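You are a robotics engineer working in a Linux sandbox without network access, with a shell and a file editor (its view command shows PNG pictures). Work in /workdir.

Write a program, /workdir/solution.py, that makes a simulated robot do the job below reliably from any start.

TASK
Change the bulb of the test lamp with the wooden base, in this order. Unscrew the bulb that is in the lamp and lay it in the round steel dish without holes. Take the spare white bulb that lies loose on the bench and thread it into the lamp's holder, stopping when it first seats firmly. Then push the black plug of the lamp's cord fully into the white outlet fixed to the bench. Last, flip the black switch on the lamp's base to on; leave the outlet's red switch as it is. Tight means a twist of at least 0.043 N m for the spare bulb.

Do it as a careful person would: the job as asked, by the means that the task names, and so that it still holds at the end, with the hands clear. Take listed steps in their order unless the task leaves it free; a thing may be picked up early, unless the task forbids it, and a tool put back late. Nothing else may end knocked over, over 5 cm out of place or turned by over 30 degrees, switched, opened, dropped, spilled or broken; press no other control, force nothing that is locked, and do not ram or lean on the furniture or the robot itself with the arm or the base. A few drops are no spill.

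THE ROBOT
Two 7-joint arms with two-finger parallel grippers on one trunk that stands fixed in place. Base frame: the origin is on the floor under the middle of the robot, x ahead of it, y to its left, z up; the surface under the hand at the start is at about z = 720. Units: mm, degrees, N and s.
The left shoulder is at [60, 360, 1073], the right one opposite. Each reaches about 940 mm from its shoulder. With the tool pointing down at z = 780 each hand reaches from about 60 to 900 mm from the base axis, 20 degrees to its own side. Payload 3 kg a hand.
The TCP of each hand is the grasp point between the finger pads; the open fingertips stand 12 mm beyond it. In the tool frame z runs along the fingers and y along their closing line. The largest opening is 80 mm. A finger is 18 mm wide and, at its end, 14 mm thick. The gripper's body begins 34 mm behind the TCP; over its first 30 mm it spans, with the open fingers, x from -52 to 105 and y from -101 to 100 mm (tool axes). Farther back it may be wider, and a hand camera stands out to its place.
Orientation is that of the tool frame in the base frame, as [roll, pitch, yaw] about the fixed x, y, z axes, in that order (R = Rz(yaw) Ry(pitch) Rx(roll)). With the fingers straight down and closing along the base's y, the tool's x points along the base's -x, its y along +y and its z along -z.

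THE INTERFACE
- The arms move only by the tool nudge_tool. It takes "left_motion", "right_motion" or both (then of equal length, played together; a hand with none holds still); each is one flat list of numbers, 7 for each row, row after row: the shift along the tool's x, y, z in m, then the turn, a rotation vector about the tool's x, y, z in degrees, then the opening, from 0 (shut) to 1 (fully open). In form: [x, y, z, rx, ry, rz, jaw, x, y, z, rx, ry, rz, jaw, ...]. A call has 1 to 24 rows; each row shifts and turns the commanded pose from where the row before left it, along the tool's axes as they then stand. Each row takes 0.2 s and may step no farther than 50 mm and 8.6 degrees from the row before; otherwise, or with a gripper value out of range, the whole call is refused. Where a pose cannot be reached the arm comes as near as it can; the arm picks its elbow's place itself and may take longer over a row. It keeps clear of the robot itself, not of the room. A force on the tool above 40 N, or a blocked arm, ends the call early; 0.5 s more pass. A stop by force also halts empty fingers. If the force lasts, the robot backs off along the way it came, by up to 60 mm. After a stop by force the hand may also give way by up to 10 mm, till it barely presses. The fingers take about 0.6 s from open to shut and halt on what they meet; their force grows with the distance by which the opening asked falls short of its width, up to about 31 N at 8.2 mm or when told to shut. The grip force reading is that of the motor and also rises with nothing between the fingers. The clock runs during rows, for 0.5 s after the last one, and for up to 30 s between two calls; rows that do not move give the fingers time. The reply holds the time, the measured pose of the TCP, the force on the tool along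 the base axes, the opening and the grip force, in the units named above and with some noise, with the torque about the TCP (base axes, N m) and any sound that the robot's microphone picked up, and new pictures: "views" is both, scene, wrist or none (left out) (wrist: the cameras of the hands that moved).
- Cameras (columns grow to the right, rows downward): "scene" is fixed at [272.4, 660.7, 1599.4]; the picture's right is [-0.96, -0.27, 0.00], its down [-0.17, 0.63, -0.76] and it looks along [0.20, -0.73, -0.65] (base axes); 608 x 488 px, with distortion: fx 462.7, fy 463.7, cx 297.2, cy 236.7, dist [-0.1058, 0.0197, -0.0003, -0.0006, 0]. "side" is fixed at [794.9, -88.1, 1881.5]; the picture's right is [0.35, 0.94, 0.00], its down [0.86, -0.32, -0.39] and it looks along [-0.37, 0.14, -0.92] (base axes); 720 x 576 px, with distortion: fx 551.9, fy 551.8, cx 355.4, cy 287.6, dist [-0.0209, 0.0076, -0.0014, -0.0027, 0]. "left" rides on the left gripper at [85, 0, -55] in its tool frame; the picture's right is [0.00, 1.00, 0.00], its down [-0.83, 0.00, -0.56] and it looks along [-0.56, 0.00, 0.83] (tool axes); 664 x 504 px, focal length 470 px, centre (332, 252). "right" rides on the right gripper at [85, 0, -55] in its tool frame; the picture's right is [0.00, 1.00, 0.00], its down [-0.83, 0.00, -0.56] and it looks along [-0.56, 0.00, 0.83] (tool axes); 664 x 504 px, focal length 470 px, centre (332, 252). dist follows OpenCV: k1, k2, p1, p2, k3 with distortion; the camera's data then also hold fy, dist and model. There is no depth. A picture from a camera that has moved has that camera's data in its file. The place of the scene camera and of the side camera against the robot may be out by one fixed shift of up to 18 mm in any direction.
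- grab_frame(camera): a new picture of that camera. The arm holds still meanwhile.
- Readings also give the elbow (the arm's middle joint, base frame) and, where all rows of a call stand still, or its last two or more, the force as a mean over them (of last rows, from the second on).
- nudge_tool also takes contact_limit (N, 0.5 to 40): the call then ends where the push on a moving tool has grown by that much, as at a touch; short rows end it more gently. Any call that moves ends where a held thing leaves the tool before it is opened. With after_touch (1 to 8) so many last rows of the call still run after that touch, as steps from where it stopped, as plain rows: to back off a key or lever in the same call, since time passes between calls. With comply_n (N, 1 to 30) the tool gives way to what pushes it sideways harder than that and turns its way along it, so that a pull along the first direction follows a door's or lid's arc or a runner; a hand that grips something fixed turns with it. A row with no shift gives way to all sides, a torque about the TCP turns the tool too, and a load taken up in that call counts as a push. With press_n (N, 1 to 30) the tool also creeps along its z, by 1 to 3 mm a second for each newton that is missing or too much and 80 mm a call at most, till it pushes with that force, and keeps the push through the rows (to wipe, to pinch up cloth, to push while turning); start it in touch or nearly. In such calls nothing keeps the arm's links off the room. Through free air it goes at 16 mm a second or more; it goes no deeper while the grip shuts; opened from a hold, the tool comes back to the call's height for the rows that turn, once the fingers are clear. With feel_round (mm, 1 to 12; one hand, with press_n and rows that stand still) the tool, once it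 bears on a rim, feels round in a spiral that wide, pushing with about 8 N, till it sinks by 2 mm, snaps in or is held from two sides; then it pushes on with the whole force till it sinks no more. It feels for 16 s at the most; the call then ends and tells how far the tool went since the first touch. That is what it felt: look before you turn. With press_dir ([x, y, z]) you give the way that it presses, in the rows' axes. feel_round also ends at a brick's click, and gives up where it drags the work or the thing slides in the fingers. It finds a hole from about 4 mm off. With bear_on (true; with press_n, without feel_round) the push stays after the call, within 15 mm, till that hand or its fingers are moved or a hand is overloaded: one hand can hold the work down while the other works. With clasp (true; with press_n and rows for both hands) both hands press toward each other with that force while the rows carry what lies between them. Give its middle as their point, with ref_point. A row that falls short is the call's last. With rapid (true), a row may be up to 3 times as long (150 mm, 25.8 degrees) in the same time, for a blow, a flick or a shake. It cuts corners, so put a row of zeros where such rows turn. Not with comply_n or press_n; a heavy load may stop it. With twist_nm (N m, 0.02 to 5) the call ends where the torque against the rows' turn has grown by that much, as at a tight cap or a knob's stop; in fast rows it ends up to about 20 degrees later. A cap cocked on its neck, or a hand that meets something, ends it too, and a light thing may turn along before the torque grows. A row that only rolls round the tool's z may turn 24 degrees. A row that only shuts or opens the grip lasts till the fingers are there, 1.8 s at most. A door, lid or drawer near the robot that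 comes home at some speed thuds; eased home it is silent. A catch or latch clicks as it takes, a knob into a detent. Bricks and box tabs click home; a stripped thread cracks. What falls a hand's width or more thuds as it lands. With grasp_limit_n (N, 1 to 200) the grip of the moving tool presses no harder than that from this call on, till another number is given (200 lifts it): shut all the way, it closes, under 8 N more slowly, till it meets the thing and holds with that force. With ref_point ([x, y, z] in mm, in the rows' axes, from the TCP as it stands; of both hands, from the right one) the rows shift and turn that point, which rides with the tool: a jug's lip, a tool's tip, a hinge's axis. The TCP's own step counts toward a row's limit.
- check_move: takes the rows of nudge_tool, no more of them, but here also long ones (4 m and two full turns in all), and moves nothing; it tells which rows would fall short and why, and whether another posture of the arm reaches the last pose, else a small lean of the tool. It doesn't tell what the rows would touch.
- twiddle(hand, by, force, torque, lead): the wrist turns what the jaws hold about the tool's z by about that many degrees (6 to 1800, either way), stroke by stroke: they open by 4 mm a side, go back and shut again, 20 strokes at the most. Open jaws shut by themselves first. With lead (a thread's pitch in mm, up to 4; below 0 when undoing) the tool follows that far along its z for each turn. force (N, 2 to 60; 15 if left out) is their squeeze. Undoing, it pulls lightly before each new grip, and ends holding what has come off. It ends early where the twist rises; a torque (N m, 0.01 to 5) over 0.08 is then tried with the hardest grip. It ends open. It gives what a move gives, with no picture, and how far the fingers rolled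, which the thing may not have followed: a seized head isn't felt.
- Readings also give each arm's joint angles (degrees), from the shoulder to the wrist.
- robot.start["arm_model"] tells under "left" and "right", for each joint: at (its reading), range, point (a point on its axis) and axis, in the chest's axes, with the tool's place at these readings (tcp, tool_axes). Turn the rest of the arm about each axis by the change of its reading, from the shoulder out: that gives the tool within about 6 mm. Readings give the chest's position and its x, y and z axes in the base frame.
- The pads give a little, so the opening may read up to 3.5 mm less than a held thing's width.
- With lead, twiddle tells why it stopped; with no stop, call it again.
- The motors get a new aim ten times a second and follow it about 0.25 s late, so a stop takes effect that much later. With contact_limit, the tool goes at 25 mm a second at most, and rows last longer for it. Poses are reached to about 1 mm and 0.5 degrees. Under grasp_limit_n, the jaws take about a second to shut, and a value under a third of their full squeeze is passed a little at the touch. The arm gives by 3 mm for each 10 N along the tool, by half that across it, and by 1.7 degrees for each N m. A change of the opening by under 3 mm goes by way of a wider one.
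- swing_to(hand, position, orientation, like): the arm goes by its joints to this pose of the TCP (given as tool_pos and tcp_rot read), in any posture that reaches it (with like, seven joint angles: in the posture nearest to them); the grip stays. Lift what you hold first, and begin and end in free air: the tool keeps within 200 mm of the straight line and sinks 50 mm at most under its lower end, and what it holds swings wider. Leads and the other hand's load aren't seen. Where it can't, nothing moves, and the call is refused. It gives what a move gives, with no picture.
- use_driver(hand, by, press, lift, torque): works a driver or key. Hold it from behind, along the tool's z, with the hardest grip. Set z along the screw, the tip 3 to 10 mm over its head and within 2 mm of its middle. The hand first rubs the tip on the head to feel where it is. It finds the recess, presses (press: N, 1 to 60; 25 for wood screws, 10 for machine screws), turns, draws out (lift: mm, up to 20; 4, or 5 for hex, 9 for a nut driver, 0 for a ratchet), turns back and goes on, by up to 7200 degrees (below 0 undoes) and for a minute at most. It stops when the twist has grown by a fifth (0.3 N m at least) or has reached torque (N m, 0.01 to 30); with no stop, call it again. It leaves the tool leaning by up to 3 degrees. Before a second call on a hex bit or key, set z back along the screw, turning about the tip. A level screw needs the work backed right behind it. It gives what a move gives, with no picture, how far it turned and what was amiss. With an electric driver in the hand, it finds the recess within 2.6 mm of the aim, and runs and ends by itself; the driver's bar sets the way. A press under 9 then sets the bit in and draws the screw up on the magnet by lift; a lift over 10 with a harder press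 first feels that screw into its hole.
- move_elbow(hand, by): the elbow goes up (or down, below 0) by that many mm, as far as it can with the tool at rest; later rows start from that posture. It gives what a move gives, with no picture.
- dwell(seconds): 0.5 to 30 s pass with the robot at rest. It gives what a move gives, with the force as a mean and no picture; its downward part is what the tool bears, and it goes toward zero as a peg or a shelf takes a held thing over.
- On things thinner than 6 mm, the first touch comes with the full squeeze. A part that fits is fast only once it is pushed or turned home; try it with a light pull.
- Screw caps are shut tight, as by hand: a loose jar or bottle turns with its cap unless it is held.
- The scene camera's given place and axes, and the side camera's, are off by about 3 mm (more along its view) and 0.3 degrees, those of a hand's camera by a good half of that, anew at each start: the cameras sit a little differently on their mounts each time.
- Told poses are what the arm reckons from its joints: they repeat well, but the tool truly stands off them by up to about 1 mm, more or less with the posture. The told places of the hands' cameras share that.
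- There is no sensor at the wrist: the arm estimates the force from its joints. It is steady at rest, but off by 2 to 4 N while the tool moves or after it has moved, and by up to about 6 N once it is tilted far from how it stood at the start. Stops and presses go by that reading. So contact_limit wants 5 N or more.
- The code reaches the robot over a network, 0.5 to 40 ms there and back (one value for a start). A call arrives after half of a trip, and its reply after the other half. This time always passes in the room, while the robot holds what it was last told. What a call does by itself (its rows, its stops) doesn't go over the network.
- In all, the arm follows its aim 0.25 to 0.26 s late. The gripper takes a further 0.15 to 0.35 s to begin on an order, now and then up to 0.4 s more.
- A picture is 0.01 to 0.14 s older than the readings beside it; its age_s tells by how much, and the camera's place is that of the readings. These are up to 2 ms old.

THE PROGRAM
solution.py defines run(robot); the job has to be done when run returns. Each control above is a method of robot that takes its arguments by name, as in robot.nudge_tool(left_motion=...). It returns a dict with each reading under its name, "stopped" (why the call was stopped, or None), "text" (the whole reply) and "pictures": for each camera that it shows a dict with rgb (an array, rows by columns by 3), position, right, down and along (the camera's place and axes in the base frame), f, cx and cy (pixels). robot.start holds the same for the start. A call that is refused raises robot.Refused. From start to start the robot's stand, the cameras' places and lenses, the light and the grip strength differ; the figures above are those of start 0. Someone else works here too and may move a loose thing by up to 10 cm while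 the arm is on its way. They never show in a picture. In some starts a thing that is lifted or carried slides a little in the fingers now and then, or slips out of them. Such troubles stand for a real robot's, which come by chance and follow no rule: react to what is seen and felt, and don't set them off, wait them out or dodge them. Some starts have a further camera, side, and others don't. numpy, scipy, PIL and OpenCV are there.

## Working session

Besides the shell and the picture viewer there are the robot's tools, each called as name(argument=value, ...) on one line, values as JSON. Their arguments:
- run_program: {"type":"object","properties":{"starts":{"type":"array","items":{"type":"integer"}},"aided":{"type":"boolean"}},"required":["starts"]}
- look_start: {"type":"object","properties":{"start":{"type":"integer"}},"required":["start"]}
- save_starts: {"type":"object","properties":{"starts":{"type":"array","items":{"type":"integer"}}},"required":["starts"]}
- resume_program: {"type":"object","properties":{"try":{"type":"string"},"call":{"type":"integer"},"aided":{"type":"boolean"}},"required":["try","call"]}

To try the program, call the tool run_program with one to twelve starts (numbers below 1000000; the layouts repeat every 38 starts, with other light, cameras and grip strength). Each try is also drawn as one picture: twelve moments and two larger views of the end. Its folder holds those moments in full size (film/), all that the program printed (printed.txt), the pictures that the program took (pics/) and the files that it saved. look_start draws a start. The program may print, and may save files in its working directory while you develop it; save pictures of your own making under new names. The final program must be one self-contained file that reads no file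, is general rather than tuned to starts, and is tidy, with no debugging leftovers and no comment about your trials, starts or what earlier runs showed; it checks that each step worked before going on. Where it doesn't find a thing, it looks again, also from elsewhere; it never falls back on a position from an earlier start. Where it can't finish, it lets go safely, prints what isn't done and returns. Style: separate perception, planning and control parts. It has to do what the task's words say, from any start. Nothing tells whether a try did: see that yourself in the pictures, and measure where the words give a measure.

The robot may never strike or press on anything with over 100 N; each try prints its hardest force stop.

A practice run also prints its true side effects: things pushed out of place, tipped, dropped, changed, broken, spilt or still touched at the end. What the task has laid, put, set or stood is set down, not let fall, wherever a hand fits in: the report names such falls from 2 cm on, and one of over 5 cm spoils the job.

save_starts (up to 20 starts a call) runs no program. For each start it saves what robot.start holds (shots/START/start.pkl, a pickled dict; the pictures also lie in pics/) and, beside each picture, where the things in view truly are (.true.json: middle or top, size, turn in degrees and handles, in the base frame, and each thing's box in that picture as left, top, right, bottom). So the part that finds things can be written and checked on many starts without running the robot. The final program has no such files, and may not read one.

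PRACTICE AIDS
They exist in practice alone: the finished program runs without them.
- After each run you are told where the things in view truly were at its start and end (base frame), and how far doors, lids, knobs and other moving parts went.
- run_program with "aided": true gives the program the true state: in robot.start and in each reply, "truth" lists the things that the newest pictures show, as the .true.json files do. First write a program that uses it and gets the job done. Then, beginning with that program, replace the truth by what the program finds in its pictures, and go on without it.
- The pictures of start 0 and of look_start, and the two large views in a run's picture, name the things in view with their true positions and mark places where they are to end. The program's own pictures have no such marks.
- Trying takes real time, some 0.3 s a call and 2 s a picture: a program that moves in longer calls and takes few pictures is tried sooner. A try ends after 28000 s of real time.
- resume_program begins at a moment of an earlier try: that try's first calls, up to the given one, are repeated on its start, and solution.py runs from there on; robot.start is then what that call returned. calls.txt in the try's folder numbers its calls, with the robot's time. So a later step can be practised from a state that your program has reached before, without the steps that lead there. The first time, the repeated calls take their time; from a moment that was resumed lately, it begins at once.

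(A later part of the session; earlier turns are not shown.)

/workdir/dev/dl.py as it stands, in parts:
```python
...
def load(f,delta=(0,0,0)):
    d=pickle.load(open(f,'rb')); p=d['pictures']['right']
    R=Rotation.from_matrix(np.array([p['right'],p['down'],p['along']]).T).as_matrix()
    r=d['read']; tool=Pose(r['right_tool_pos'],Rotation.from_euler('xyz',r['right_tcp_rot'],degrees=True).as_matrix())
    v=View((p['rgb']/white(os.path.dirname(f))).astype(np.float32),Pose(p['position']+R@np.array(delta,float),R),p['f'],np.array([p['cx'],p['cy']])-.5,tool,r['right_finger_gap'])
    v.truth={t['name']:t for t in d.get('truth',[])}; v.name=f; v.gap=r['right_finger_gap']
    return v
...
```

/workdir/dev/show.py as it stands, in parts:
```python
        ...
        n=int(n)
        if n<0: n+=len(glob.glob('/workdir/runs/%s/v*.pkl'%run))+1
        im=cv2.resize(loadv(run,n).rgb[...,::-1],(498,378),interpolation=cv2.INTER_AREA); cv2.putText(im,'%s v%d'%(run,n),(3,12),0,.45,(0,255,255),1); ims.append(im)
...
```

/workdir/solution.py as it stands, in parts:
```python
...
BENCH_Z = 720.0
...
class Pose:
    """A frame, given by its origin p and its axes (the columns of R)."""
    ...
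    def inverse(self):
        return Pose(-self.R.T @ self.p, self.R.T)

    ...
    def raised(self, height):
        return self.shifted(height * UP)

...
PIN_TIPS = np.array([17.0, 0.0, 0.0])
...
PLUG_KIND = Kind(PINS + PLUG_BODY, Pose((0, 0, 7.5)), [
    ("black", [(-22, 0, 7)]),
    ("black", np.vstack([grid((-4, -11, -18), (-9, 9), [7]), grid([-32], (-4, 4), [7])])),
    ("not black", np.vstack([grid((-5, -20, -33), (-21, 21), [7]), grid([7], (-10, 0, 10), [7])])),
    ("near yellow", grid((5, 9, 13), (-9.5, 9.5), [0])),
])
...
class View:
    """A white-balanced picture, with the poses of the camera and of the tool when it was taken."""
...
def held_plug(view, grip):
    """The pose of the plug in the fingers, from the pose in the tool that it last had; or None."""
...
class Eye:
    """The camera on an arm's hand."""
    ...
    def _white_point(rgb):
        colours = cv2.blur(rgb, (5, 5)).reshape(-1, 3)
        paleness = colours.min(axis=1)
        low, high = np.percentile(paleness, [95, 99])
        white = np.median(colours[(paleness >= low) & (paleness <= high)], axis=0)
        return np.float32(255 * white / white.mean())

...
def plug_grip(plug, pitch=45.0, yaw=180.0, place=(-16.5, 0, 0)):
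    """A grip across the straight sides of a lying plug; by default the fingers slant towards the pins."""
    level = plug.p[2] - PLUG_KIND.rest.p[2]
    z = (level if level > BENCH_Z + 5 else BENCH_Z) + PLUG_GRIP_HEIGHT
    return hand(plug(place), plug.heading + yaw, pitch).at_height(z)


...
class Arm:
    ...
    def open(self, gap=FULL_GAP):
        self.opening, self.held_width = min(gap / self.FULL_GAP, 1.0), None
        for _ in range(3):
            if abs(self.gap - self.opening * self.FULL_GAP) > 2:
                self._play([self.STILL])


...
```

View /tmp/m.png

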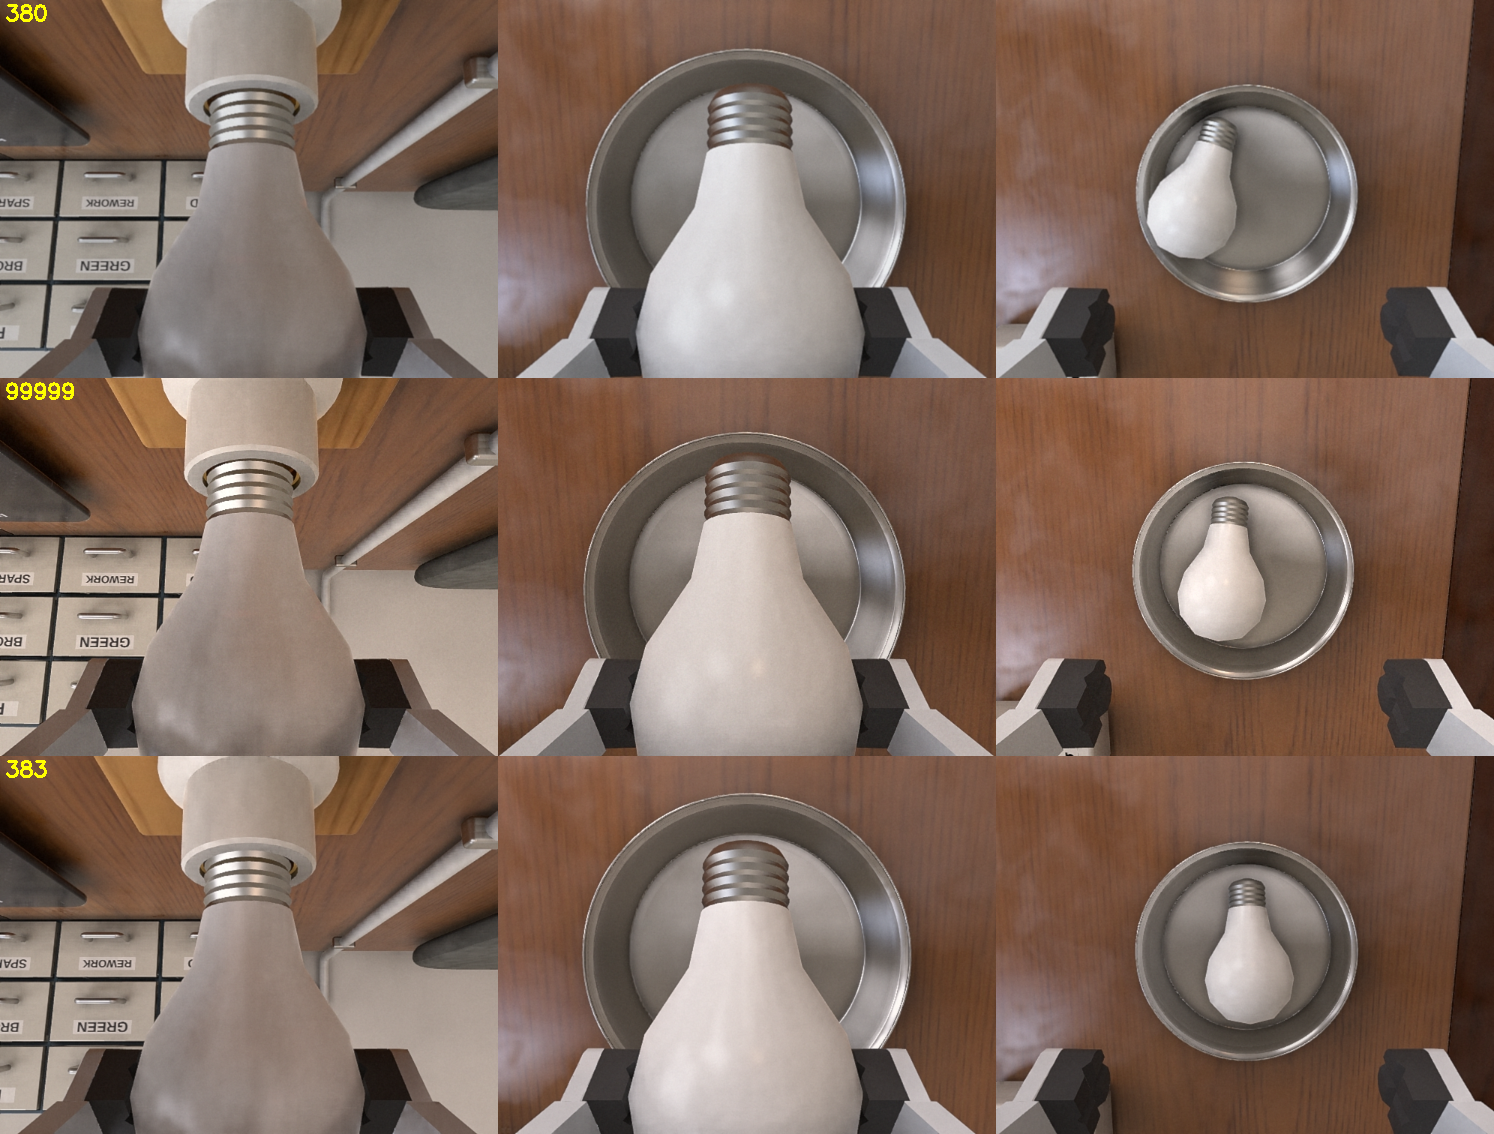

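```bash
cd /workdir; cat > /tmp/t.py <<'E'
import glob,json,cv2,sys,numpy as np
sys.path.insert(0,'/workdir'); sys.dont_write_bytecode=True
from solution import *
np.set_printoptions(precision=1,suppress=True)
mount=Pose((85,0,-55),Rotation.from_matrix(np.array([[0,1,0],[-.829,0,-.559],[-.559,0,.829]]).T).as_matrix())
lying=PLUG_KIND.rest.raised(BENCH_Z); g0=plug_grip(lying).inverse()@lying
ims=[]
for d in sorted(glob.glob('runs/026_*')):
    F=sorted(glob.glob(d+'/pics/*_right.png')); rd=lambda f:np.float32(cv2.imread(f)[...,::-1])
    w=Eye._white_point(rd(F[1])); out=[]; g=g0
    for f in F[-10:-3]:
        j=json.load(open(f[:-4]+'.json'))
        v=View(rd(f)/w,mount,j['f'],np.array([j['cx'],j['cy']])-.5,Pose(),26)
        p=held_plug(v,g)
        if p: g=p; out.append('%.0fdeg/%.1fmm'%(Rotation.from_matrix(p.R@g0.R.T).as_rotvec(degrees=True)[1],np.linalg.norm(p(PIN_TIPS)-g0(PIN_TIPS))))
    print(d[9:],out,flush=True)
    im=cv2.imread(sorted(glob.glob(d+'/film/*.png'))[-1]); h,wd=im.shape[:2]
    im=cv2.resize(im[int(h*.25):int(h*.97),int(wd*.12):int(wd*.72)],(380,360)); cv2.putText(im,d[14:],(5,20),0,.7,(0,255,255),2); ims.append(im)
cv2.imwrite('/tmp/m.png',np.vstack([np.hstack(ims[i:i+4]) for i in (0,4,8)]))
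E
timeout 300 python3 -u /tmp/t.py; cmp solution.py runs/026_start380/solution.py && echo same; cat runs/026_*/printed.txt | sort | uniq -c
```

```text
start12344 ['-3deg/74.0mm', '5deg/3.5mm', '5deg/3.4mm', '6deg/3.4mm', '5deg/3.4mm']
start380 ['-2deg/71.0mm', '0deg/1.2mm', '1deg/1.0mm', '2deg/1.1mm', '2deg/1.1mm']
start381 ['1deg/3.7mm', '2deg/3.7mm', '3deg/3.7mm', '3deg/3.7mm', '3deg/3.7mm', '3deg/3.7mm', '3deg/3.7mm']
start382 ['3deg/2.6mm', '3deg/2.6mm', '3deg/2.6mm', '3deg/2.6mm', '3deg/2.6mm', '3deg/2.6mm', '3deg/2.6mm']
start383 ['-2deg/70.2mm', '1deg/0.7mm', '1deg/0.7mm', '1deg/0.6mm', '1deg/0.7mm', '0deg/0.6mm', '0deg/0.6mm']
start386 ['-0deg/67.1mm', '1deg/4.1mm', '2deg/4.3mm', '1deg/4.3mm']
start389 ['-1deg/72.3mm', '1deg/3.6mm', '2deg/3.4mm', '2deg/3.4mm', '2deg/3.4mm']
start392 ['-3deg/68.5mm', '5deg/3.2mm', '6deg/3.6mm', '5deg/3.4mm', '5deg/3.4mm']
start400 ['1deg/1.2mm', '1deg/1.2mm', '1deg/1.2mm', '1deg/1.2mm', '1deg/1.2mm', '1deg/1.2mm', '1deg/1.2mm']
start5005 ['2deg/3.5mm', '2deg/3.5mm', '2deg/3.4mm', '1deg/3.5mm', '2deg/3.4mm', '2deg/3.4mm', '2deg/3.4mm']
start777 ['-2deg/67.0mm', '6deg/7.3mm', '5deg/7.3mm', '7deg/7.6mm', '8deg/7.7mm', '7deg/7.7mm', '8deg/7.7mm']
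start99999 ['-0deg/70.7mm', '0deg/2.4mm', '2deg/2.6mm', '2deg/2.6mm', '1deg/2.5mm', '1deg/2.6mm', '1deg/2.6mm']
same
     12 Done: the old bulb lies in the dish, and the lamp is lit.
```

View /tmp/m.png

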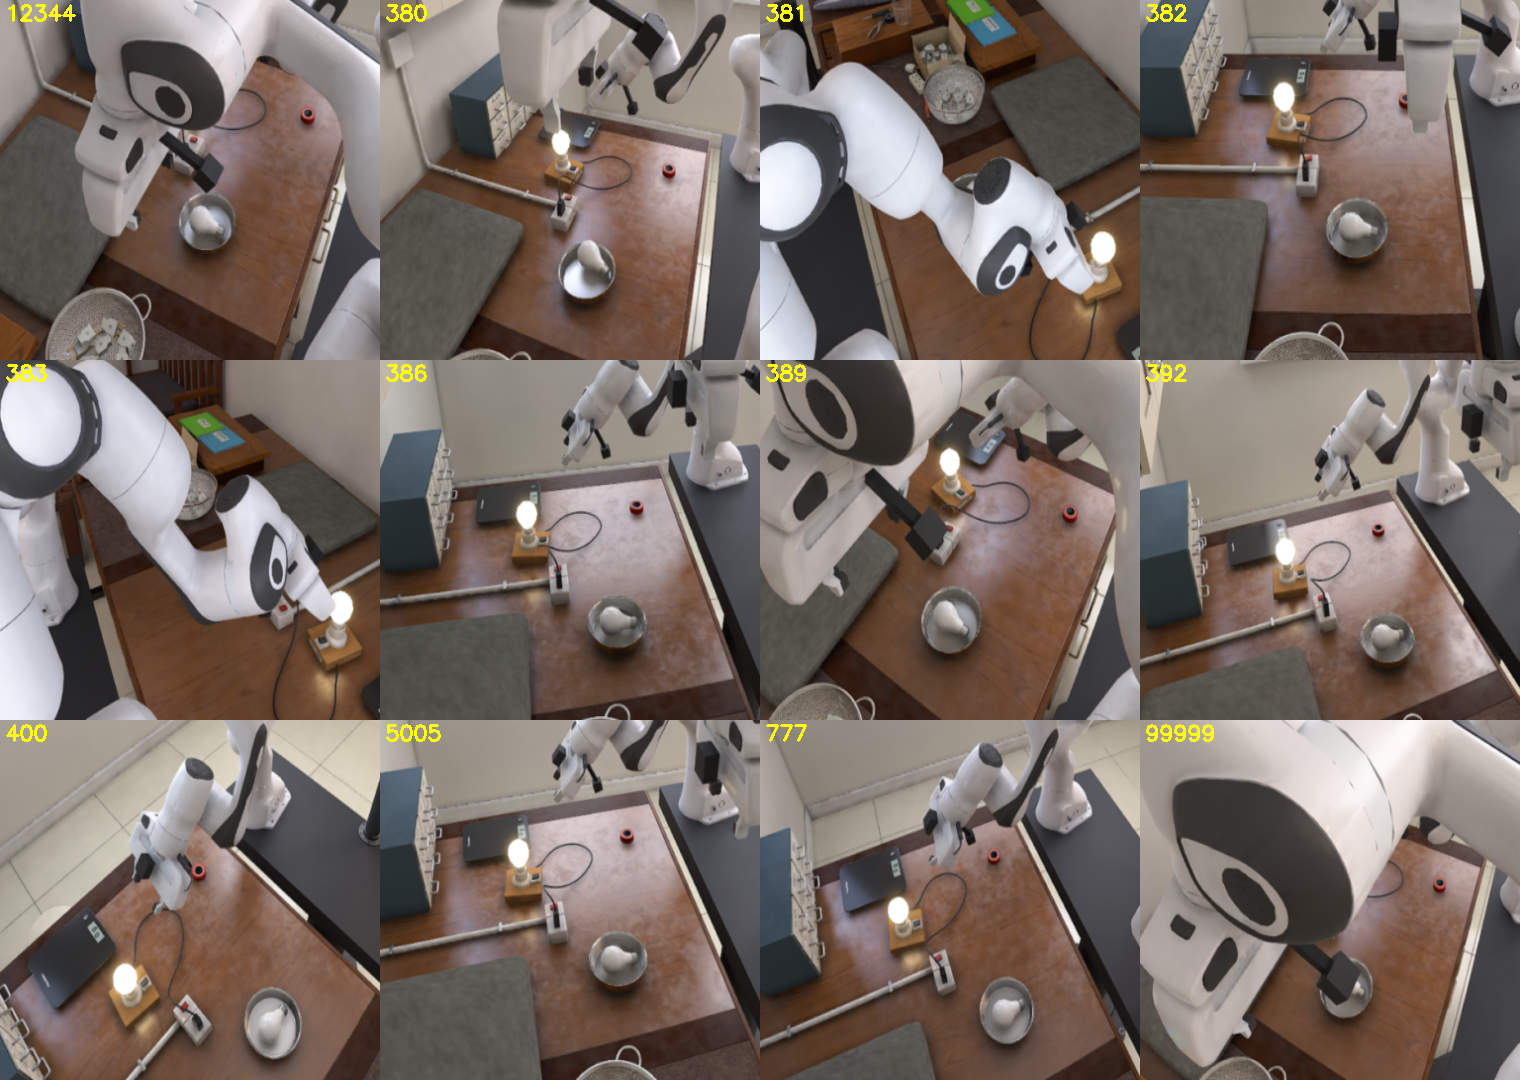

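```bash
cd /workdir; python3 - <<'E'
import glob,cv2,numpy as np
cv2.imwrite('/tmp/m.png',np.vstack([np.hstack([cv2.resize(cv2.imread(f),(443,336)) for f in sorted(glob.glob('runs/026_start%d/pics/*_right.png'%s))[-3:]]) for s in (12344,99999)]))
E
md5sum solution.py
```

```text
33c93595c00695ed6f8e1b583632225a  solution.py
```

View /tmp/m.png

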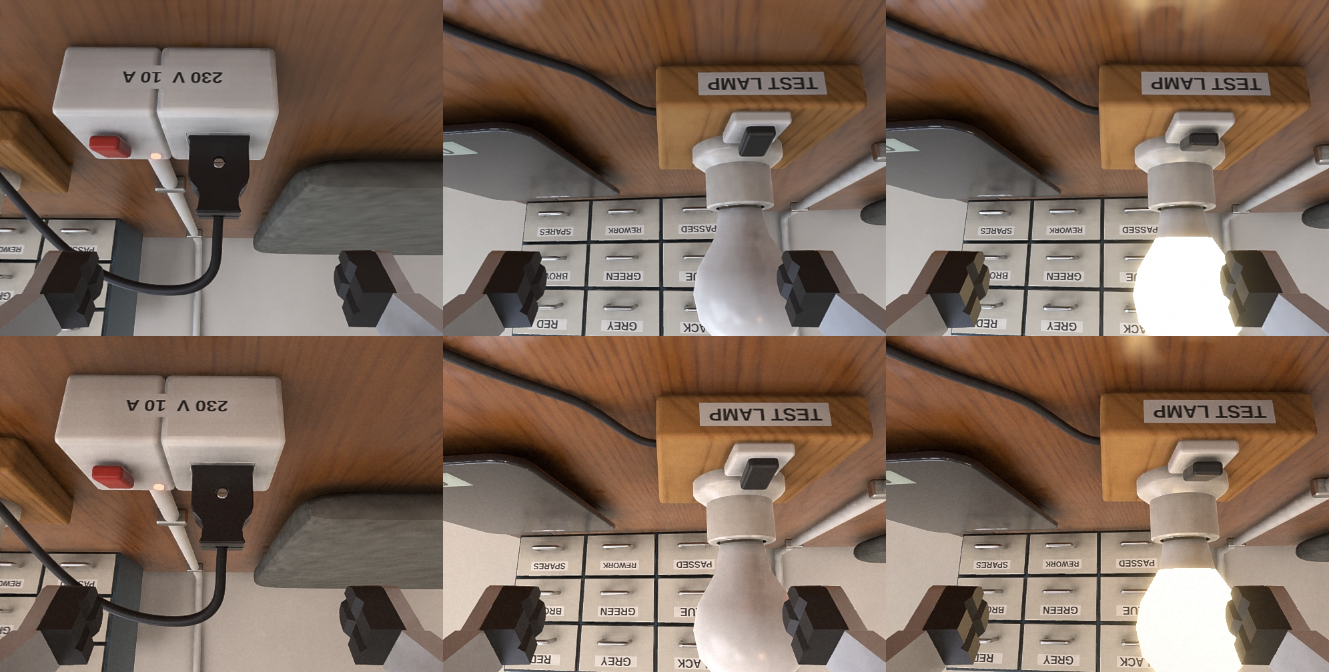

